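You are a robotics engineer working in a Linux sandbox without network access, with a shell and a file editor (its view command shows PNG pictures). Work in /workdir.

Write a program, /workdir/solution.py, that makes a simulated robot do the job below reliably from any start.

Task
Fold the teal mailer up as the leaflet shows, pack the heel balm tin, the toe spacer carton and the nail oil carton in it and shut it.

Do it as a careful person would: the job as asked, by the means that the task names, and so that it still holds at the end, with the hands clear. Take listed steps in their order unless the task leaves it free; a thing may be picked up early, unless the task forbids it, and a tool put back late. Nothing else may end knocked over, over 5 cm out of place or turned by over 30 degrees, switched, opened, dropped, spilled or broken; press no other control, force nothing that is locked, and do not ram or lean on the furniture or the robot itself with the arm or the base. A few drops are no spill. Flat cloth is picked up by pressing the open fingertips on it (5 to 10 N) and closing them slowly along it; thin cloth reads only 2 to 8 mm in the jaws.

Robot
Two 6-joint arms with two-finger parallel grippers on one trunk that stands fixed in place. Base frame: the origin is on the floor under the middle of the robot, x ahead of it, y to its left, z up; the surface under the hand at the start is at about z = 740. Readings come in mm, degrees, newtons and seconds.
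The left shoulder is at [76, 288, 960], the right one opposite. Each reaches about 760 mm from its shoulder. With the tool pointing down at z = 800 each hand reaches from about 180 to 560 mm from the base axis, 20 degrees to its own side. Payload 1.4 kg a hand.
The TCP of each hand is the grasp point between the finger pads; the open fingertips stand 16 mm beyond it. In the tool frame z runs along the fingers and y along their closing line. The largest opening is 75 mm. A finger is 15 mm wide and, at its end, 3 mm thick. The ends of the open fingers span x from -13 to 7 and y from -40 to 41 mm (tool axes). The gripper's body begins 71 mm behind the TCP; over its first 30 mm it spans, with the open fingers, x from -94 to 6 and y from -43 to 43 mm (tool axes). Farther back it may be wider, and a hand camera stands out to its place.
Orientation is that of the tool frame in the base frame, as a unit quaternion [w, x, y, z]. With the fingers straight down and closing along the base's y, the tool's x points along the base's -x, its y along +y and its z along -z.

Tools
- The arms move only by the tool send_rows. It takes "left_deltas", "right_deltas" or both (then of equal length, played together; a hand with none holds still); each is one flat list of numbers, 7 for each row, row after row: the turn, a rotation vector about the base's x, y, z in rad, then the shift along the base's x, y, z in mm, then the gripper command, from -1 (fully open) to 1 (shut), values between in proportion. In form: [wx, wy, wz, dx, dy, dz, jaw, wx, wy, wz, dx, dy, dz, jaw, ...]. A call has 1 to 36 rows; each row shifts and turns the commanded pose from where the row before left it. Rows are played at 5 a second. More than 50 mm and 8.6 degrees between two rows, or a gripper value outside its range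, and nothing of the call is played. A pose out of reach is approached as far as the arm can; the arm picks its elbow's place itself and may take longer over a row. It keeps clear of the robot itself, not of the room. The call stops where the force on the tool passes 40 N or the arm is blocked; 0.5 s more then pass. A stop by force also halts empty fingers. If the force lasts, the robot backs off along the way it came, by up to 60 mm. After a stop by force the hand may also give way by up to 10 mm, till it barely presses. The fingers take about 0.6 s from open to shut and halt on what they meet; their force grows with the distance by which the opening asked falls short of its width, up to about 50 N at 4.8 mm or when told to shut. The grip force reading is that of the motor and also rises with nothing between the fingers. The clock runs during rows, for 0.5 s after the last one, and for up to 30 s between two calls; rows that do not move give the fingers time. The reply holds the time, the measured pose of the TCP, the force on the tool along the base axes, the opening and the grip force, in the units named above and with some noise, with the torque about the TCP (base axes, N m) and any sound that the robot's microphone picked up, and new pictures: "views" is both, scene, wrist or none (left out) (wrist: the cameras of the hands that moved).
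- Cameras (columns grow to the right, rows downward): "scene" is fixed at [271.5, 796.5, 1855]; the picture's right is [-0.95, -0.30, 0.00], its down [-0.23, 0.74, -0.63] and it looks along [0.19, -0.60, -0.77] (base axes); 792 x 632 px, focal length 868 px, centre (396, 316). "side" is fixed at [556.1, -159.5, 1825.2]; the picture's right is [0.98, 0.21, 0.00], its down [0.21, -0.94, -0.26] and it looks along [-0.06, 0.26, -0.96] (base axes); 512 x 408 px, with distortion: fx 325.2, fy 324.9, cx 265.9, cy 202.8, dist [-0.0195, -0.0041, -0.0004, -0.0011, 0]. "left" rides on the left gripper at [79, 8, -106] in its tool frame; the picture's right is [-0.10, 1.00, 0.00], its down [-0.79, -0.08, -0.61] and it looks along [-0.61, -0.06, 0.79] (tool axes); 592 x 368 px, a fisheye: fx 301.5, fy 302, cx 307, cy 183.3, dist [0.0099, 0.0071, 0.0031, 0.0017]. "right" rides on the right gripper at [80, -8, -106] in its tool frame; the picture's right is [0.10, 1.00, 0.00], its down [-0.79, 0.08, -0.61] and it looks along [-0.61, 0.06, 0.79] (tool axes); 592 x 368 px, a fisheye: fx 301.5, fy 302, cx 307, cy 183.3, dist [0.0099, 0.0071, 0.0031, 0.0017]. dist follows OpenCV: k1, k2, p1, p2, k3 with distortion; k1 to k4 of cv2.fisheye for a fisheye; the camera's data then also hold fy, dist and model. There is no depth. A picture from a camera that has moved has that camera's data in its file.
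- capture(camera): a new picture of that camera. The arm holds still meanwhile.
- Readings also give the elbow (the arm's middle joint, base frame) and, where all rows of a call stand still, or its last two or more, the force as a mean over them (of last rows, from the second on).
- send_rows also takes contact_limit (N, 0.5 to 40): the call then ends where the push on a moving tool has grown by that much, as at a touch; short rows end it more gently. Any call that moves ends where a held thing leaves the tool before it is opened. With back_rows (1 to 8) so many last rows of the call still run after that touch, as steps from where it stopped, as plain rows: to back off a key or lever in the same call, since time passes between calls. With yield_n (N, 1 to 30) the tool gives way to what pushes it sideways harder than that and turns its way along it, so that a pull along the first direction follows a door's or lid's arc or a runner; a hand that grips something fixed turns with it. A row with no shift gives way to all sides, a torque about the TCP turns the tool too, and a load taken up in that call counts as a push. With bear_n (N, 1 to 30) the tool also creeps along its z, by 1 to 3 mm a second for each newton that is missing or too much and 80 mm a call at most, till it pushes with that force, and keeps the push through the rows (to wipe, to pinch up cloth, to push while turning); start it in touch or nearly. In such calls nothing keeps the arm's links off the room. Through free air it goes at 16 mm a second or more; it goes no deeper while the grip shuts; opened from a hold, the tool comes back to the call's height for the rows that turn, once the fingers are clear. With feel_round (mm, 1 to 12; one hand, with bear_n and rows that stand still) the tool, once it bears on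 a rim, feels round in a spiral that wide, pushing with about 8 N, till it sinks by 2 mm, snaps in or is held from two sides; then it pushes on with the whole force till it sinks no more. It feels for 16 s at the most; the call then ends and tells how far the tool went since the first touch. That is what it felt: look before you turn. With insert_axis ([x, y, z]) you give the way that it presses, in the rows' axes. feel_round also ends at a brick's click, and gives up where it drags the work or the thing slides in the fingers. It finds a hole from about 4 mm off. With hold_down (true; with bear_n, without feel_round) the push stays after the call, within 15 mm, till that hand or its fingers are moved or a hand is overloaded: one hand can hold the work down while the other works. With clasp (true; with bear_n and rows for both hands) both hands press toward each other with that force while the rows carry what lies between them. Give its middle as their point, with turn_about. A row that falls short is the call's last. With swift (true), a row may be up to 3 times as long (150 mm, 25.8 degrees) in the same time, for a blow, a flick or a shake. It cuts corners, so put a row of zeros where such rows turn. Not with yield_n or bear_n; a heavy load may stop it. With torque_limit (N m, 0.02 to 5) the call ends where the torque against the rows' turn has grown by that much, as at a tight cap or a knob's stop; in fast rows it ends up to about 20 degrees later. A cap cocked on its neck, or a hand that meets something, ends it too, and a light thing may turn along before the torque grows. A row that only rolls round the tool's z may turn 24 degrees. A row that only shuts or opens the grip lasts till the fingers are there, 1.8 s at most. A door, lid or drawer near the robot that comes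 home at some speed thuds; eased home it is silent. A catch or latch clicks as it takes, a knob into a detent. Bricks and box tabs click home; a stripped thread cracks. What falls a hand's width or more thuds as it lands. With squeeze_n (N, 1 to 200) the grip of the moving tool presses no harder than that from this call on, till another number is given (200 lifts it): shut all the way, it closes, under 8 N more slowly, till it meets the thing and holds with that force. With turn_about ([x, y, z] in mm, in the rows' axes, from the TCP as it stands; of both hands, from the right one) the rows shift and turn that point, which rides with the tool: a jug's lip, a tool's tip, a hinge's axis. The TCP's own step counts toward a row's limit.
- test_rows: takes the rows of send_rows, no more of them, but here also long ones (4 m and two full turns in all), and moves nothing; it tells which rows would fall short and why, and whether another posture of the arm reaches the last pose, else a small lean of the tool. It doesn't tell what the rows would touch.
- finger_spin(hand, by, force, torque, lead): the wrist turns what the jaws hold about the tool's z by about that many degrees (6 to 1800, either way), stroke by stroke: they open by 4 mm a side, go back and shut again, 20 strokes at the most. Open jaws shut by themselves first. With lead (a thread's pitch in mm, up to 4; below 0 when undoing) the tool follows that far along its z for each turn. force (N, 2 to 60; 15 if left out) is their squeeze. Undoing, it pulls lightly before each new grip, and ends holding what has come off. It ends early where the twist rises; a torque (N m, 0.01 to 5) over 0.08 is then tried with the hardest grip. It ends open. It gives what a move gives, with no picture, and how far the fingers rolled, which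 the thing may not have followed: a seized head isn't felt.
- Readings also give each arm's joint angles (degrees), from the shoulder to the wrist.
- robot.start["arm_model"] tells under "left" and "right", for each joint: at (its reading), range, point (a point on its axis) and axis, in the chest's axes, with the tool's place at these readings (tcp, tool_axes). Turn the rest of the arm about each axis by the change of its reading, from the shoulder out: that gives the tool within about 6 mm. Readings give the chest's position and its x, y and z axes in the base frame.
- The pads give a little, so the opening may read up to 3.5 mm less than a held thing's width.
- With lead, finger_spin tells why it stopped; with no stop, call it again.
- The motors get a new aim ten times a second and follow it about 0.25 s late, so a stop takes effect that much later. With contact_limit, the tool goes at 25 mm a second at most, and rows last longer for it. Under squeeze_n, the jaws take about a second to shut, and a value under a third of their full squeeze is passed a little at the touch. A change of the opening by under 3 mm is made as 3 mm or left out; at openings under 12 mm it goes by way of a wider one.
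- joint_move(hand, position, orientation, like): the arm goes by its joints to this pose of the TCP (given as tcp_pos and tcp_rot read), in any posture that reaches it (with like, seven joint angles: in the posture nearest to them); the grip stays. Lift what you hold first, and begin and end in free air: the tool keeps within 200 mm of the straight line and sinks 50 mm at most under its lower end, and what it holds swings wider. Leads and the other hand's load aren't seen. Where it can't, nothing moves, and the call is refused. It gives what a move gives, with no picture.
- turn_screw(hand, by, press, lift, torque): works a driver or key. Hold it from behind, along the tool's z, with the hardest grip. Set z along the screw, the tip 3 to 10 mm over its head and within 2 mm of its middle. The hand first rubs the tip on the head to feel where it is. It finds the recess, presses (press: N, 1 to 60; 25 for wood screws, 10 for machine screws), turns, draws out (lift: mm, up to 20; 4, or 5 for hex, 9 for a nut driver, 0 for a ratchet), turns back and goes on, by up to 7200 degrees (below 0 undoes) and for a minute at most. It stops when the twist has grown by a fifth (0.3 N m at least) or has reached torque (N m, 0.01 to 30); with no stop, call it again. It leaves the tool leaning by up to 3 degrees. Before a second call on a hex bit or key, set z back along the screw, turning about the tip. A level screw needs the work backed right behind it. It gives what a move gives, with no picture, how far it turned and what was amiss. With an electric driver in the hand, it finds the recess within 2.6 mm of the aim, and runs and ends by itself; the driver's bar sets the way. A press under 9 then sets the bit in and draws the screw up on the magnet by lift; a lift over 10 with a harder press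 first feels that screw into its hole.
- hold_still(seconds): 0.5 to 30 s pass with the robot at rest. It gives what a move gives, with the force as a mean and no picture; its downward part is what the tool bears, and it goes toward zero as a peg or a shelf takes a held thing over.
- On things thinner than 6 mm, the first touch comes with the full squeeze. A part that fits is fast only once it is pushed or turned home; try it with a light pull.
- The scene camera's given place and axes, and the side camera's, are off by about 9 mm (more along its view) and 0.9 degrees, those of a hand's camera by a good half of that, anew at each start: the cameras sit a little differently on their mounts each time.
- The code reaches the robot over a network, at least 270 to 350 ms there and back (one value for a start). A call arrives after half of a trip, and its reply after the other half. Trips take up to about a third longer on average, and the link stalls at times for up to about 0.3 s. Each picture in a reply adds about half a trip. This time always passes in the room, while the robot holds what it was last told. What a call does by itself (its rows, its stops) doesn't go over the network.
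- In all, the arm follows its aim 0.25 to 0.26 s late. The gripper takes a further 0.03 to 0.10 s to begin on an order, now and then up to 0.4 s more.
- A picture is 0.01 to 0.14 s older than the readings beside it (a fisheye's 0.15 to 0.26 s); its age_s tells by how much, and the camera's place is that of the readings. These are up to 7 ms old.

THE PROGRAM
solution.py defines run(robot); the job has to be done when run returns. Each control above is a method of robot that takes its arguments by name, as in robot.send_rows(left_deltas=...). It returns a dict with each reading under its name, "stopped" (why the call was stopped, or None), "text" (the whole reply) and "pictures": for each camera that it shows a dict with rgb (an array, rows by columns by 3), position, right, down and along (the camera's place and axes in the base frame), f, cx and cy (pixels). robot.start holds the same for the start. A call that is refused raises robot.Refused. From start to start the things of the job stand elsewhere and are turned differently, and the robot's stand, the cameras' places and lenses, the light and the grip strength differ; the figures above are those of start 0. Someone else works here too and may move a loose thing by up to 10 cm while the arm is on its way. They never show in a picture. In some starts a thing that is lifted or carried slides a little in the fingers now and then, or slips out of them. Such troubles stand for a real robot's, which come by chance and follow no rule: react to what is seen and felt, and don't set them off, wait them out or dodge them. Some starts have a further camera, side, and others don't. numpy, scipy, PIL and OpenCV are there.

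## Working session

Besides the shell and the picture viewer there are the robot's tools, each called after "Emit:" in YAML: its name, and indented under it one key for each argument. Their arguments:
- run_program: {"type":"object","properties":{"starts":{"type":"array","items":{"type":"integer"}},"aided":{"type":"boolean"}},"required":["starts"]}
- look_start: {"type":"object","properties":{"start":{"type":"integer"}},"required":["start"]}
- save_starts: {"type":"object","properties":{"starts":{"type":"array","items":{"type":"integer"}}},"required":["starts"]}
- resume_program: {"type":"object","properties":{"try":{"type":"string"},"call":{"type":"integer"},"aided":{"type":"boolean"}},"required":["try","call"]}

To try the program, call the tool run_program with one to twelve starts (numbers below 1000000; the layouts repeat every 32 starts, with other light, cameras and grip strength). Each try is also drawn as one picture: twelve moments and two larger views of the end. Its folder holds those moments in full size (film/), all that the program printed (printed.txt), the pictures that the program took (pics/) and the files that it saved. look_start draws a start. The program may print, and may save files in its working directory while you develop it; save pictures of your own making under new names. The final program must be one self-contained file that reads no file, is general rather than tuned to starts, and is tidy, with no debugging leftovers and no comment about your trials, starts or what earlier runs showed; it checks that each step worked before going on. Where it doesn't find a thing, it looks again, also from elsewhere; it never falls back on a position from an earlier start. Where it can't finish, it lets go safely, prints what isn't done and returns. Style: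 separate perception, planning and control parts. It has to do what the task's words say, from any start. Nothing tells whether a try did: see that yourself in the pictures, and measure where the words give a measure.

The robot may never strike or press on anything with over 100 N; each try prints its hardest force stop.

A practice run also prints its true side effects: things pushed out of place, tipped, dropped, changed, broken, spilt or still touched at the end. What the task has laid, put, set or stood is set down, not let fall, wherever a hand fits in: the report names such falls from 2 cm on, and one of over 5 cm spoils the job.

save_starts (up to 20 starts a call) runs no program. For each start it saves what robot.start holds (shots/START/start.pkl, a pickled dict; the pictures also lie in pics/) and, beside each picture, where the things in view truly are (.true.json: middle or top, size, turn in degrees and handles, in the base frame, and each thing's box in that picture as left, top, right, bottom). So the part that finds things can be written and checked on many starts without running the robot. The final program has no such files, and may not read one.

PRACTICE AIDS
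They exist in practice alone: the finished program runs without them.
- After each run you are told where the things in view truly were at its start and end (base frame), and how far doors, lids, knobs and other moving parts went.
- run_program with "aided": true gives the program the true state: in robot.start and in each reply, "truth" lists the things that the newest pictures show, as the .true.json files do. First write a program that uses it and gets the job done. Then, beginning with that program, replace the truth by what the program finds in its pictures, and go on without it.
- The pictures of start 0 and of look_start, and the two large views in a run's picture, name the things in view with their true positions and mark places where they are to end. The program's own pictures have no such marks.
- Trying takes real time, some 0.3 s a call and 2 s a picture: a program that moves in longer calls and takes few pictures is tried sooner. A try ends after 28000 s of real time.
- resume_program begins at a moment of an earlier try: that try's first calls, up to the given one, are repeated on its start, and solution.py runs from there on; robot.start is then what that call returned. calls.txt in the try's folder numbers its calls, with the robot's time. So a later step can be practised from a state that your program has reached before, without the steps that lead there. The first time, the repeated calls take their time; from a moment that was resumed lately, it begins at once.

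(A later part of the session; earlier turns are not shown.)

```bash
cd /workdir && cat src/56_moves2.py; grep -n "match\|\.fit\b\|self.fit" src/*.py; ls runs | tail -15; grep -n "drag_blank" -A12 runs/069_start40*/trace.txt | head -80
```

```text
class Load:
    """An item between the right hand's fingers; `flip` is the camera's azimuth in the item's frame."""

    def __init__(self, item, flip, lean, tilt):
        self.item, self.flip, self.lean, self.tilt = item, flip, lean, tilt
        self.width = 2 * item.half[1]

    def way(self, spot, azimuth, more_lean=0., more_tilt=0., **more):
        """The waypoint at which the lowest corner of the fingertips is level with a spot between them."""
        lean, tilt = self.lean + more_lean, self.tilt + more_tilt
        return Way(spot + .5 * self.width * abs(sin(tilt)) * Z, leaning(azimuth, lean, tilt),
                   vec(7. * np.tanh(self.lean / 5.), 0., 16.), **more)


def pick_up(m, load, skew):
    """Takes a carton off its middle, so that it will lie farther back in the mailer than the fingers can go."""
    item = load.item
    spot = 9. * (not item.round) * heading(load.flip)

    def gripping(height, **more):
        return load.way(spot + height * Z, load.flip + skew, frame=item.place, **more)

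    m.reach('right', gripping(item.top + 45., opening=min(load.width + 30., OPEN)))
    m.look_at(item)
    m.blocks = [block for block in m.blocks if block is not item]
    m.move('right', gripping(item.top + 12.), gripping(item.bottom + 2., step=6.), Way(force=-3 * Z), still=1)
    m.move('right', Way(opening=load.width + 12., rows=2), Way(opening=load.width, shut=True), still=6,
           squeeze=item.squeeze)
    m.check_grip('right', load.width - 6., load.width + 5.)
    m.load = load
    m.move('right', Way(force=NO_FORCE), gripping(item.bottom + 20., step=8.), gripping(item.top + 45.))


def set_down(m, spot, rise, *axes, frame=None):
    load = m.load

    def over(height, **more):
        return load.way(spot + height * Z, *axes, frame=frame, **more)

    m.reach('right', over(rise, shut=True))
    if frame is None:
        m.look('right')
    m.check_grip('right', 10., OPEN)
    m.move('right', over(rise - 10.), over(25., step=15.), over(2., step=6.), Way(force=-3 * Z), still=1)
    m.load = None
    m.move('right', Way(force=-Z, opening=load.width + 8., shut=False, rows=3), over(25., force=NO_FORCE, step=8.),
           over(rise))


@tunable(u=(-9, -4, 2), shift=(-3, 0, 3), swing=(-12, 0, 12), more_lean=(-12, -4, 12), more_tilt=(-15, 0, 15))
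def put_in(m, v, facing, u, shift, swing, more_lean, more_tilt):
    """Sets the load down on the mailer's base, with the camera toward the azimuth `facing`."""
    set_down(m, vec(u, v + shift, CARD), 95., facing + swing, more_lean, more_tilt)


@tunable(lean=(-15, 38, 49), tilt=(-9, 0, 9), skew=(-8, 0, 8), **put_in.limits)
def pack(m, item, flip, lean, tilt, skew, **placing):
    pick_up(m, Load(item, flip, lean, tilt), skew)
    put_in(m, **placing)


@tunable(along=(-90, 0, 90), across=(-40, 0, 40), lean=(0, 30, 42))
def draw_board(m, board, along, across, lean):
    """Draws the board a little toward the right shoulder, for an item that lies out of reach."""
    home = unit((shoulder('right') - board.place) * (X + Y)) @ rz(m.box.place[2])
    spot = m.box.relative(board.place + rz(board.place[2]) @ vec(along, across, 0.)) * (X + Y) + board.top * Z
    press_down(m, 'right', spot, leaning(np.degrees(np.arctan2(home[1], home[0])), lean, 0.), 40., 7.)
    m.move('right', Way(spot + 28 * home, force=3 * home - 7 * Z, step=5.), still=1)
    lift_off(m, 'right')


def clamping(m, name, spot, approach, camera, folds, **more):
    """The waypoint with a finger on each face of a panel, both pointing to an azimuth of the flat blank."""
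    R, p = (part[INDEX[name]] for part in panel_frames(m.box.folded(folds).angles))
    y, z = camera * R[:, 2], R @ heading(approach)
    return Way(R @ vec(*spot, 0.) + p, np.c_[np.cross(y, z), y, z], TIP, folds=folds, **more)


def hold_tuck(m, side, camera, lean, along):
    """Clamps the upright tuck; gives the function for the waypoints that move it."""
    def holding(folds, **more):
        return clamping(m, 'tuck', (274., side * along), 180. + side * lean, side * camera, folds, **more)

    def as_it_stands():
        return Way(holding({}).at, holding({'lid': max(m.box['lid'] + m.box['tuck'], -3.), 'tuck': 0.}).R)

    hand, grip = FLANK[side], as_it_stands()
    m.reach(hand, Way(grip.at - 62 * grip.R[:, 2], grip.R, TIP, 50., touch={'tuck': ANYHOW, 'lid': ANYHOW}))
    m.look(hand)
    grip = as_it_stands()
    m.move(hand, Way(grip.at - 50 * grip.R[:, 2], grip.R), Way(grip.at, step=12.), Way(opening=4., rows=4),
           Way(shut=True), still=2, squeeze=HARDEST_GRIP)
    m.check_grip(hand, .3, 9.)
    m.move(hand, holding({'lid': 0., 'tuck': 0.}, force=-6 * Z))
    return holding


@tunable(lean=(0, 50, 65), along=(25, 52, 68), **sweep_limits((1, 40, 200), (-53, 0, 252)))
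def fold_wing(m, side, camera, lean, along, angle, **postures):
    """One hand holds the lid by its tuck, the other folds a wing so far over that it stays square."""
    hold_tuck(m, -side, camera, lean, along)
    spot = vec(196., side * 133.)
    sweep(m, side, FLANK[side] + ' wing', (spot, spot), 170., angle, postures, brace=.5)
    m.park(FLANK[side])
    open_and_leave(m, FLANK[-side])
    m.park(FLANK[-side])


@tunable(lean=(-20, 50, 60), along=(-30, -17, 50), lid=(-22, -22, -8))
def fold_tuck(m, side, camera, lean, along, lid, angle):
    """Turns the clamped tuck over while bearing down on the mailer through the lid."""
    hand, holding = FLANK[side], hold_tuck(m, side, camera, lean, along)
    m.move(hand, *(holding({'tuck': a, 'lid': lid * min(a / 30., 1.)}, force=-10 * Z)
                   for a in np.linspace(0., angle, 9)), still=2)
    rest = rest_after(angle)
    m.move(hand, *(holding({'tuck': a, 'lid': lid * (a - rest) / (angle - rest)}, force=-8 * Z)
                   for a in np.linspace(angle, rest, 5)[1:]))
    open_and_leave(m, hand)


def crease_moment(angle, rest):
    """What it takes, in N mm, to hold the lid's or the tuck's crease at an angle."""
    return 25. + 3.9 * (angle - max(rest, rest_after(angle)))


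@tunable(lean=(-15, 22, 35), along=(-45, 22, 45), first_tilt=(5, 40, 40), stop_u=(-10, 13, 25), stop_v=(0, 48, 50),
         stop_camera=(40, 159, 200))
def lead_tuck_in(m, side, camera, lean, along, first_tilt, stop_u, stop_v, stop_camera):
    """One finger leads the tuck into the mailer, which the other hand stops; the second follows on the lid."""
    hand, other = FLANK[side], FLANK[-side]
    fork, rest = Fork('front', camera, lean, 0.), m.box['tuck']

    def leading(lid, tuck, tilt, share=1., opening=46.):
        folds = {'lid': lid, 'tuck': tuck}
        box = m.box.folded(folds)
        spot, normal = box.on_panel('tuck', 276., along)
        arms = [spot - box.on_panel('lid', u, along)[0] for u in (124.7, 244.)]
        fx, fz = np.linalg.solve([(arm[2], -arm[0]) for arm in arms],
                                 [-1.9 * crease_moment(lid, 0.), -crease_moment(tuck, rest)])
        return Way(spot - CARD / 2 * normal, fork.axes(tilt), fork.outer(opening), opening, folds=folds,
                   force=share * vec(fx, 0., fz), step=10.)

    def pressing(lid, tuck, tilt, opening, force):
        folds = {'lid': lid, 'tuck': tuck}
        spot, normal = m.box.folded(folds).on_panel('lid', 224., along)
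        return Way(spot - CARD / 2 * normal, fork.axes(tilt), fork.inner(opening), opening, folds=folds,
                   force=force * normal, step=6.)

    first = leading(m.box['lid'], rest, first_tilt, 0.)
    m.reach(hand, Way(first.at + 35 * Z, first.R, first.point, first.opening, touch={'tuck': ANYHOW, 'lid': ANYHOW}))
    m.look(hand)
    lid, rest = m.box['lid'], m.box['tuck']
    m.move(hand, leading(lid, rest, first_tilt, 0.), leading(lid + .2 * (46. - lid), rest + 12., first_tilt),
           leading(lid + .55 * (46. - lid), rest + 20., (first_tilt + 40.) / 2), leading(46., rest + 26., 40.))
    R = posture(stop_u, -side * stop_v, -side * stop_camera)

    def stop():
        return m.box.on_panel('back', 110., along)[0] + CARD / 2 * X

    m.reach(other, Way(stop() + 25 * X + 30 * Z, R, tip_corner(R, -X), 0., touch={'back': FROM_OUTSIDE}))
    m.look(other)
    m.move(other, Way(stop() + 20 * X), Way(stop() + 2 * X, step=6.))
    m.move(hand, leading(53., 102., 50.), leading(57., 118., 56.), brace=1.)
    m.move(hand, leading(64., 120., 57., opening=38.), leading(70., 114., 55., opening=34.), brace=1.)
    m.move(hand, pressing(74., 104., 35., 34., 3.), pressing(80., 98., 20., 45., 4.), brace=1.)
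    m.move(other, Way(stop() + 25 * X + 30 * Z))
    m.move(hand, pressing(85., 94., 20., 45., 5.), still=1)
    lift_off(m, hand)


@tunable(v=(-45, 0, 45), lean_u=(-40, -10, 30), lean_v=(-40, 0, 40), camera=(60, 180, 300))
def press_lid(m, hand, v, lean_u, lean_v, camera):
    """Presses the lid down until it is level with the walls."""
    def pushing(lid, force):
        return fingertip_on(m, 'lid', 226., v, {'lid': lid, 'tuck': 180. - lid}, posture(lean_u, lean_v, camera),
                            force, step=6.)

    first = pushing(m.box['lid'], 0.)
    m.reach(hand, Way(first.at + 35 * Z, first.R, first.point, 0., touch={'lid': ANYHOW, 'tuck': ANYHOW}))
    m.look(hand)
    m.move(hand, pushing(m.box['lid'], 0.), pushing(90., 8.), still=2)
    m.push_home(hand, -Z, 24.)
    m.check_home(hand, -Z, 'the lid')
    lift_off(m, hand)
src/40_sight.py:251:        match = likeness.max(2)
src/40_sight.py:252:        scores = np.log(vec(.2, .5, .6)[kind] + 6. * match) @ weight - .5 * ((self.z + steps) ** 2).sum(1)
src/40_sight.py:256:        self.agreement = outline @ (match[best] > .2) / (outline.sum() + 1.)
src/40_sight.py:257:        self.match = match[best]
src/42_sight2.py:82:        fits = [self.fit_from(pictures, box, near, doubts), self.fit_from(pictures, box, 25., doubts, 4.)]
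src/42_sight2.py:88:                fits.append(self.fit_from(pictures, guess, near, doubts, 4.))
src/42_sight2.py:98:                fit = max(fit, *(self.fit_from(pictures, guess, 7., doubts, 6.) for guess in guesses), key=lambda f: f.score)
src/42_sight2.py:108:            rough = sorted((self.fit_from(pictures[:1], guess, 35., doubts) for guess in guesses), key=lambda fit: -fit.score)
src/42_sight2.py:109:            fits += [self.fit_from(pictures, box.moved(fit.state[PLACE]), 20., doubts) for fit in rough[:3]]
src/42_sight2.py:123:        self.fit = fit
068_start35
068_start36
068_start38
069_start32
069_start37
069_start39
069_start40
069_start41
069_start42
069_start43
069_start44
069_start45
069_start46
069_start47
069_start48
12: = drag_blank Rik=12@0/15 u=30 v=0 lean=0 camera=180 left [385 260 0]
13-      ~9 travel l at [30 0 38] short [2 1 2] w 75.0
14-   [11] look l 0.97 [355 279 1] err [6 1 -1]  
15-      ~12 move l at [30 -0 3] short [2 -1 -2] w 74.8
16-      ~13 move l at [30 0 3] short [20 -7 -3] w 74.6
17-      ~14 move l at [30 0 38] short [-0 -0 1] w 75.0
18-      ~15 travel l at [-58 101 271] short [-1 -1 1] w 75.0
19-   [18] look lr 0.98 moved[-17 8 0] [362 267 1] err [7 0 -1]  
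20-# fold up the front wall @18 t=35 real=73
21- = pry_up Ltrunk=-14@5/32 REFUSED lean=-28 along=-67 tilt=47 left camera=1 level=3 
22: = drag_blank Rik=12@0/15 u=30 v=0 lean=0 camera=180 left [385 260 0]
23-      ~19 travel l at [30 0 38] short [2 1 3] w 75.0
24-   [21] look l 0.96 [362 267 1] err [7 0 -1]  
25-      ~22 move l at [30 0 3] short [3 -1 -1] w 74.8
26-      ~23 move l at [30 0 3] short [17 -5 -2] w 74.8
27-      ~24 move l at [30 0 38] short [1 0 1] w 75.0
28-      ~25 travel l at [-58 101 271] short [0 -1 0] w 75.0
29-   [28] look lr 0.98 moved[-15 6 0] [363 267 1] err [7 -0 -1]  
30-# fold up the front wall @28 t=57 real=105
31- = pry_up Ltrunk=-13@5/32 REFUSED lean=-28 along=-71 tilt=47 left camera=1 level=3 
32: = drag_blank Rik=12@0/15 u=30 v=0 lean=0 camera=180 left [385 260 0]
33-      ~29 travel l at [30 0 38] short [2 0 0] w 75.0
34-   [31] look l 0.97 [363 267 1] err [8 -0 -1]  
35-      ~32 move l at [30 0 3] short [2 0 -1] w 74.8
36-      ~33 move l at [30 0 3] short [17 -5 -2] w 74.8
37-      ~34 move l at [30 0 38] short [1 0 2] w 75.0
38-      ~35 travel l at [-58 101 271] short [2 -0 0] w 75.0
39-   [38] look lr 0.98 moved[-13 5 0] [364 265 1] err [8 -0 -1]  
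40-# fold up the front wall @38 t=78 real=134
41- = pry_up Ltrunk=-12@5/32 REFUSED lean=-27 along=-70 tilt=47 left camera=1 level=3 
42: = drag_blank Rik=12@0/15 u=30 v=0 lean=0 camera=180 left [385 260 0]
43-      ~39 travel l at [30 0 38] short [1 3 1] w 75.0
44-   [41] look l 0.98 [364 265 1] err [8 -0 -1]  
45-      ~42 move l at [30 0 3] short [2 2 -1] w 74.8
46-      ~43 move l at [30 0 3] short [15 -1 -2] w 74.8
47-      ~44 move l at [30 0 38] short [0 0 1] w 75.0
48-      ~45 travel l at [-58 102 271] short [1 -0 -1] w 75.0
49-   [48] look lr 0.98 moved[-13 4 0] [364 265 1] err [8 -1 -1]  
50-# fold up the front wall @48 t=100 real=164
51- = pry_up Ltrunk=-11@5/32 lean=-27 along=-67 tilt=47 left camera=1 level=3 
52-      ~49 travel l at [-64 -67 38] short [2 -0 3] w 75.0
53-   [51] look l 0.93 [364 265 1] err [7 -1 -1]  
54-      ~52 move l at [-65 -67 38] short [3 -2 4] w 75.0
```

```bash
cd /workdir && cat src/10_geom.py src/20_arm.py src/30_mailer.py
```

```text
"""Folds a die-cut mailer, packs three things in it and shuts it.

Lengths are in mm, angles in degrees and forces in N.  The mailer's frame has
its origin on the table under the middle of the base, x toward the lid, y to
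the left and z up.
"""
import collections
import itertools
import re
from functools import partial

import cv2
import numpy as np

# ======================================================================
# Geometry
# ======================================================================

X, Y, Z = np.eye(3)
DOWN = np.diag([-1., 1., -1.])
TABLE_Z = 740.


def vec(*values):
    return np.array(values, float)


def sin(angle):
    return np.sin(np.radians(angle))


def cos(angle):
    return np.cos(np.radians(angle))


def wrap(angle):
    return (angle + 180.) % 360. - 180.


def heading(azimuth):
    return np.stack([cos(azimuth), sin(azimuth), 0. * azimuth], -1)


def unit(v):
    return v / (np.linalg.norm(v, axis=-1, keepdims=True) + 1e-12)


def axis_rotation(axis, angle):
    """Rotation (or a stack of them) about coordinate axis 0, 1 or 2."""
    c, s = cos(angle), sin(angle)
    i, j = (axis + 1) % 3, (axis + 2) % 3
    R = np.zeros(np.shape(angle) + (3, 3))
    R[..., axis, axis] = 1.
    R[..., i, i] = R[..., j, j] = c
    R[..., j, i], R[..., i, j] = s, -s
    return R


def rx(angle):
    return axis_rotation(0, angle)


def ry(angle):
    return axis_rotation(1, angle)


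def rz(angle):
    return axis_rotation(2, angle)


def rotation(turn):
    """Rotation matrix of a rotation vector in degrees."""
    return cv2.Rodrigues(np.radians(np.asarray(turn, float)))[0]


def turn_of(R):
    """Rotation vector, in degrees, of a rotation matrix."""
    return np.degrees(cv2.Rodrigues(R)[0][:, 0])


def from_quaternion(q):
    w, v = q[0], np.array(q[1:], float)
    return rotation(unit(v) * 2 * np.degrees(np.arctan2(np.linalg.norm(v), w)))


def apply(R, v):
    return (R @ np.asarray(v, float)[..., None])[..., 0]


def transposed(R):
    return np.swapaxes(R, -1, -2)


def frame_of(place):
    """Rotation and origin of a thing that stands at (x, y, yaw) on the table."""
    return rz(place[2]), vec(place[0], place[1], TABLE_Z)


# ======================================================================
# Model of the robot
# ======================================================================

SIDE = {'left': 1., 'right': -1.}
OTHER = {'left': 'right', 'right': 'left'}
JOINT_LOW = vec(-148, -88, 2, -88, 2, -118)
JOINT_HIGH = vec(173, 118, 175, 88, 178, 118)
JOINT_STIFFNESS = vec(1.25, 1.25, 1.5, .35, .23, .2)     # N m per degree
UPPER_ARM, FOREARM, WRIST_LINK, ELBOW_BEND = 264., 252.3, 73.9, 13.76
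WRIST_TO_TCP = vec(44., 0., 166.3)
TIP, PALM = vec(0., 0., 16.), vec(6., 0., -71.)
OPEN = 75.


def shoulder(hand):
    return vec(60., 300. * SIDE[hand], 960.)


def forward(hand, q):
    """Shoulder, elbow, wrist, wrist centre, TCP and tool axes at joint angles q."""
    s = SIDE[hand]
    q = np.moveaxis(np.asarray(q, float), -1, 0)
    swing = rz(-s * q[0])
    start = shoulder(hand) + 20. * swing[..., 0]
    elbow = start + UPPER_ARM * (swing @ ry(q[1]))[..., 2]
    wrist = elbow + FOREARM * (swing @ ry(q[1] + q[2] - ELBOW_BEND))[..., 2]
    pitched = swing @ ry(q[1] + q[2] + q[3])
    centre = wrist + WRIST_LINK * pitched[..., 2]
    R = pitched @ rx(s * (90. - q[4])) @ rz(-s * q[5])
    return start, elbow, wrist, centre, centre + R @ WRIST_TO_TCP, R


def inverse(hand, p, R):
    """Joint angles for a tool pose, and how far inside the arm's limits it is."""
    s = SIDE[hand]
    d = p - R @ WRIST_TO_TCP - shoulder(hand)
    swing = np.degrees(np.arctan2(d[..., 1], d[..., 0]))
    M = rz(-swing) @ R
    pitch = (np.degrees(np.arctan2(M[..., 0, 2], M[..., 2, 2])) + 30.) % 360. - 30.
    yaw = np.degrees(np.arcsin(np.clip(-M[..., 1, 2], -1., 1.)))
    N = rx(-yaw) @ ry(-pitch) @ M
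    roll = np.degrees(np.arctan2(N[..., 1, 0], N[..., 0, 0]))
    out = np.hypot(d[..., 0], d[..., 1]) - 20. - WRIST_LINK * sin(pitch)
    up = d[..., 2] - WRIST_LINK * cos(pitch)
    span = np.hypot(out, up)
    fold = (span ** 2 - UPPER_ARM ** 2 - FOREARM ** 2) / (2 * UPPER_ARM * FOREARM)
    elbow = np.degrees(np.arccos(np.clip(fold, -1., 1.)))
    lift = np.degrees(np.arctan2(out, up)
                      - np.arctan2(FOREARM * sin(elbow), UPPER_ARM + FOREARM * cos(elbow)))
    q = np.stack([-s * swing, lift, elbow + ELBOW_BEND, pitch - lift - elbow - ELBOW_BEND,
                  90. - s * yaw, -s * roll], -1)
    margin = np.minimum(q - JOINT_LOW, JOINT_HIGH - q).min(-1)
    return q, np.minimum(margin, 0.5 * (UPPER_ARM + FOREARM - span))


def wind_up(hand, q, point, force):
    """How far beyond each of a stack of postures to command the joints for a push at a tool point."""
    *_, p, R = forward(hand, q[:, None] + np.vstack([np.zeros(6), 0.01 * np.eye(6)]))
    moved = p + apply(R, point[:, None])
    levers = (moved[:, 1:] - moved[:, :1]) / 1000. / np.radians(0.01)
    return apply(levers, force) / JOINT_STIFFNESS


def hand_shape():
    """Balls that stand for the hand: centres, radii and the finger (0: none) of each."""
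    balls = []
    depth = (0, 16, 36, 46, 61, 78)
    back_edge, thickness = (-6, -20, -48, -62, -94, -94), (3, 7, 14, 18, 24, 24)
    for finger, d in itertools.product((1, -1), (0, 6, 12, 19, 27, 36, 46, 56, 68)):
        back, half = np.interp(d, depth, back_edge), np.interp(d, depth, thickness) / 2
        for x in np.linspace(7 - half, back + half, 2 + d // 19):
            balls.append((x, finger * half, 16 - d, half, finger))
    balls += [(x, y, -78, 17, 0) for x in (-9, -32, -55, -79) for y in (-28, 0, 28)]
    balls += [(-44, 0, z, 34, 0) for z in (-115, -140, -166, -185)]
    balls += [(x, 0, z, r, 0) for x, z, r in ((5, -135, 9), (20, -131, 8), (35, -127, 8),
                                              (50, -122, 8), (63, -118, 8), (83, -111, 20))]
    balls = np.array(balls, float)
    return balls[:, :3], balls[:, 3], balls[:, 4]


HAND_CENTRES, HAND_RADII, HAND_FINGER = hand_shape()
RADII = np.r_[HAND_RADII, [34., 34., 36., 42.], [40.] * 7, [40.] * 5]
IS_FINGER = np.r_[HAND_FINGER != 0, [False] * 16]
IS_CAMERA = np.r_[HAND_CENTRES[:, 0] > 10., [False] * 16]
FROM_TIP = np.r_[16. - HAND_CENTRES[:, 2], [300.] * 16]
IS_HAND = (FROM_TIP < 100.) & ~IS_CAMERA


def arm_balls(hand, q, opening):
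    """Centres of the balls that cover hand and arm, for a stack of postures."""
    start, elbow, wrist, centre, p, R = forward(hand, q)
    local = HAND_CENTRES + opening[:, None, None] / 2 * HAND_FINGER[:, None] * Y
    across = heading(90. - SIDE[hand] * q[:, 0])
    motor, above = np.cross(unit(centre - wrist), across), np.cross(unit(wrist - elbow), across)
    links = [a[:, None] + (b - a)[:, None] * np.arange(1, n + 1)[:, None] / n for a, b, n in (
        (centre, centre + 74. * motor, 2), (centre, wrist, 2),
        (wrist + 10. * above, elbow + 25. * above, 7), (elbow, start, 5))]
    return np.concatenate([local @ transposed(R) + p[:, None]] + links, 1)


def gap_to_trunk(balls):
    """Room between each ball of hand and wrist and the plate that carries the arms."""
    b = balls[:, :-12]
    ahead = np.maximum(b[..., 0] - np.where(IS_CAMERA[:-12], 156., 183.), 0.)
    return np.hypot(ahead, np.maximum(b[..., 2] - 880., 0.)) - RADII[:-12] - 12.


def gap_between_arms(a, b):
    """Room between the arms beyond what the robot itself insists on."""
    big = RADII > 6.
    a, b, r = a[:, big], b[:, big], (RADII + np.where(IS_CAMERA, 4., 12.))[big]
    square = (a * a).sum(2)[:, :, None] + (b * b).sum(2)[:, None] - 2 * a @ transposed(b)
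    return (np.sqrt(np.maximum(square, 0.)) - r[:, None] - r).min((1, 2))


# ======================================================================
# Model of the mailer
# ======================================================================

CARD = 2.8
HALF_DEPTH, HALF_WIDTH, WALL = 61.5, 103., 63.2
FLANK = {1: 'left', -1: 'right'}


class Panel:
    """A flat part of the blank; it folds up about a crease on its parent."""

    def __init__(self, name, parent, crease, inward, corners):
        self.name, self.parent = name, parent
        self.crease = vec(*crease, 0.)
        self.inward = inward
        self.axis = np.cross(Z, heading(inward))
        self.corners = np.c_[np.array(corners, float), np.zeros(len(corners))]


def blank_panels():
    def mirrored(corners):
        return [(u, -v) for u, v in corners[::-1]]

    def rectangle(u0, u1, v0, v1):
        return [(u0, v0), (u1, v0), (u1, v1), (u0, v1)]

    rounded = [(283 + 18 * cos(a), 69.5 + 18 * sin(a)) for a in (0, 45, 90)]
    ear = [(64.5, 99.8), (122.7, 99.8), (120.5, 134), (106.5, 158), (68, 158), (64.5, 154)]
    wing = [(128, 91.8), (236, 91.8), (218, 146.5), (178, 146.5), (158, 134), (140, 119), (130, 104)]
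    inner = [(-58.5, 173.1), (58.5, 173.1), (55.5, 234.7), (-55.5, 234.7)]
    panels = [
        Panel('base', None, (0, 0), 0, rectangle(-61.5, 61.5, -103, 103)),
        Panel('front', 'base', (-61.5, 0), 0, rectangle(-124.7, -61.5, -99.8, 99.8)),
        Panel('back', 'base', (61.5, 0), 180, rectangle(61.5, 124.7, -99.8, 99.8)),
        Panel('lid', 'back', (124.7, 0), 180, rectangle(124.7, 244, -91.8, 91.8)),
        Panel('tuck', 'lid', (244, 0), 180, [(244, -87.5)] + mirrored(rounded) + rounded + [(244, 87.5)])]
    for s, flank in FLANK.items():
        for name, parent, v, corners in (
                ('front ear', 'front', 99.8, [(-u, v) for u, v in ear[::-1]]),
                ('back ear', 'back', 99.8, ear),
                ('outer', 'base', 103., rectangle(-62.5, 62.5, 103, 166.4)),
                ('top', flank + ' outer', 166.4, rectangle(-58.5, 58.5, 166.4, 173.1)),
                ('inner', flank + ' top', 173.1, inner),
                ('wing', 'lid', 91.8, wing)):
            panels.append(Panel(f'{flank} {name}', parent, (0, s * v), -90 * s,
                                corners if s > 0 else mirrored(corners)))
    return panels


PANELS = blank_panels()
INDEX = {panel.name: i for i, panel in enumerate(PANELS)}


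def panel_borders():
    """Outward normals and offsets of the borders of each panel, padded to eight."""
    normals, offsets = np.zeros((len(PANELS), 8, 3)), np.zeros((len(PANELS), 8))
    for i, panel in enumerate(PANELS):
        n = unit(np.cross(np.roll(panel.corners, -1, 0) - panel.corners, Z))
        normals[i, :len(n)], offsets[i, :len(n)] = n, (n * panel.corners).sum(1)
    return normals, offsets


BORDER_NORMALS, BORDER_OFFSETS = panel_borders()


def panel_frames(angles):
    """Rotation and shift of each panel in the mailer's frame, for (stacks of) crease angles."""
    R = np.zeros(angles.shape + (3, 3))
    p = np.zeros(angles.shape + (3,))
    R[..., 0, :, :], p[..., 0, :] = np.eye(3), CARD / 2 * Z
    for i, panel in enumerate(PANELS[1:], 1):
        axis = int(np.argmax(np.abs(panel.axis)))
        fold = axis_rotation(axis, angles[..., i] * panel.axis[axis])
        up = INDEX[panel.parent]
        R[..., i, :, :] = R[..., up, :, :] @ fold
        p[..., i, :] = p[..., up, :] + apply(R[..., up, :, :], panel.crease - fold @ panel.crease)
    return R, p


def offsets_from_panels(points, frames):
    """How far points (n, m, 3) lie beside each panel, and how far before its inner face."""
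    R, p = frames
    planes = np.concatenate([BORDER_NORMALS @ transposed(R), R[..., None, :, 2]], 2)
    offsets = apply(planes, p)
    offsets[..., :8] += BORDER_OFFSETS
    n = len(points)
    heights = planes.reshape(n, -1, 3).astype('f') @ transposed(points).astype('f')
    heights = heights.reshape(n, len(PANELS), 9, -1) - offsets[..., None].astype('f')
    return np.maximum(heights[:, :, :8].max(2), 0.), heights[:, :, 8]


class Mailer:
    """Where the mailer stands, (x, y, yaw), and how far each crease is folded."""

    def __init__(self, place, angles=None, locked=()):
        self.place = np.array(place, float)
        self.angles = np.zeros(len(PANELS)) if angles is None else np.array(angles, float)
        self.locked = dict(locked)

    def __getitem__(self, name):
        return self.angles[INDEX[name]]

    def __setitem__(self, name, angle):
        self.angles[INDEX[name]] = angle

    def moved(self, place):
        return Mailer(place, self.angles, self.locked)

    def folded(self, folds):
        other = self.moved(self.place)
        for name, angle in folds.items():
            other[name] = angle
        return other

    def lock(self, folds):
        """Notes that tabs now keep these creases at these angles."""
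        self.locked.update(folds)
        self.angles = self.folded(folds).angles

    def relative(self, place):
        """A place on the table in the mailer's frame."""
        return (place - self.place) @ rz(self.place[2])

    def absolute(self, place):
        return self.place + rz(self.place[2]) @ place

    def holds(self, thing):
        return bool((np.abs(self.relative(thing.place)[:2]) < (HALF_DEPTH - 10., HALF_WIDTH - 15.)).all())

    def in_line(self, name):
        """A panel and those of its flaps that are not yet folded."""
        return [name] + [p.name for p in PANELS if p.parent == name and abs(self[p.name]) < 20.]

    def on_panel(self, name, u, v):
        """A point of the flat blank as it now stands, and the way that folds its panel on."""
        R, p = panel_frames(self.angles)
        i = INDEX[name]
        return R[i] @ vec(u, v, 0.) + p[i], R[i][:, 2]

    def outlines(self):
        """The corners of each panel in the robot's frame."""
        R, p = panel_frames(self.angles)
        turn, origin = frame_of(self.place)
        return [(panel.corners @ R[i].T + p[i]) @ turn.T + origin for i, panel in enumerate(PANELS)]
```

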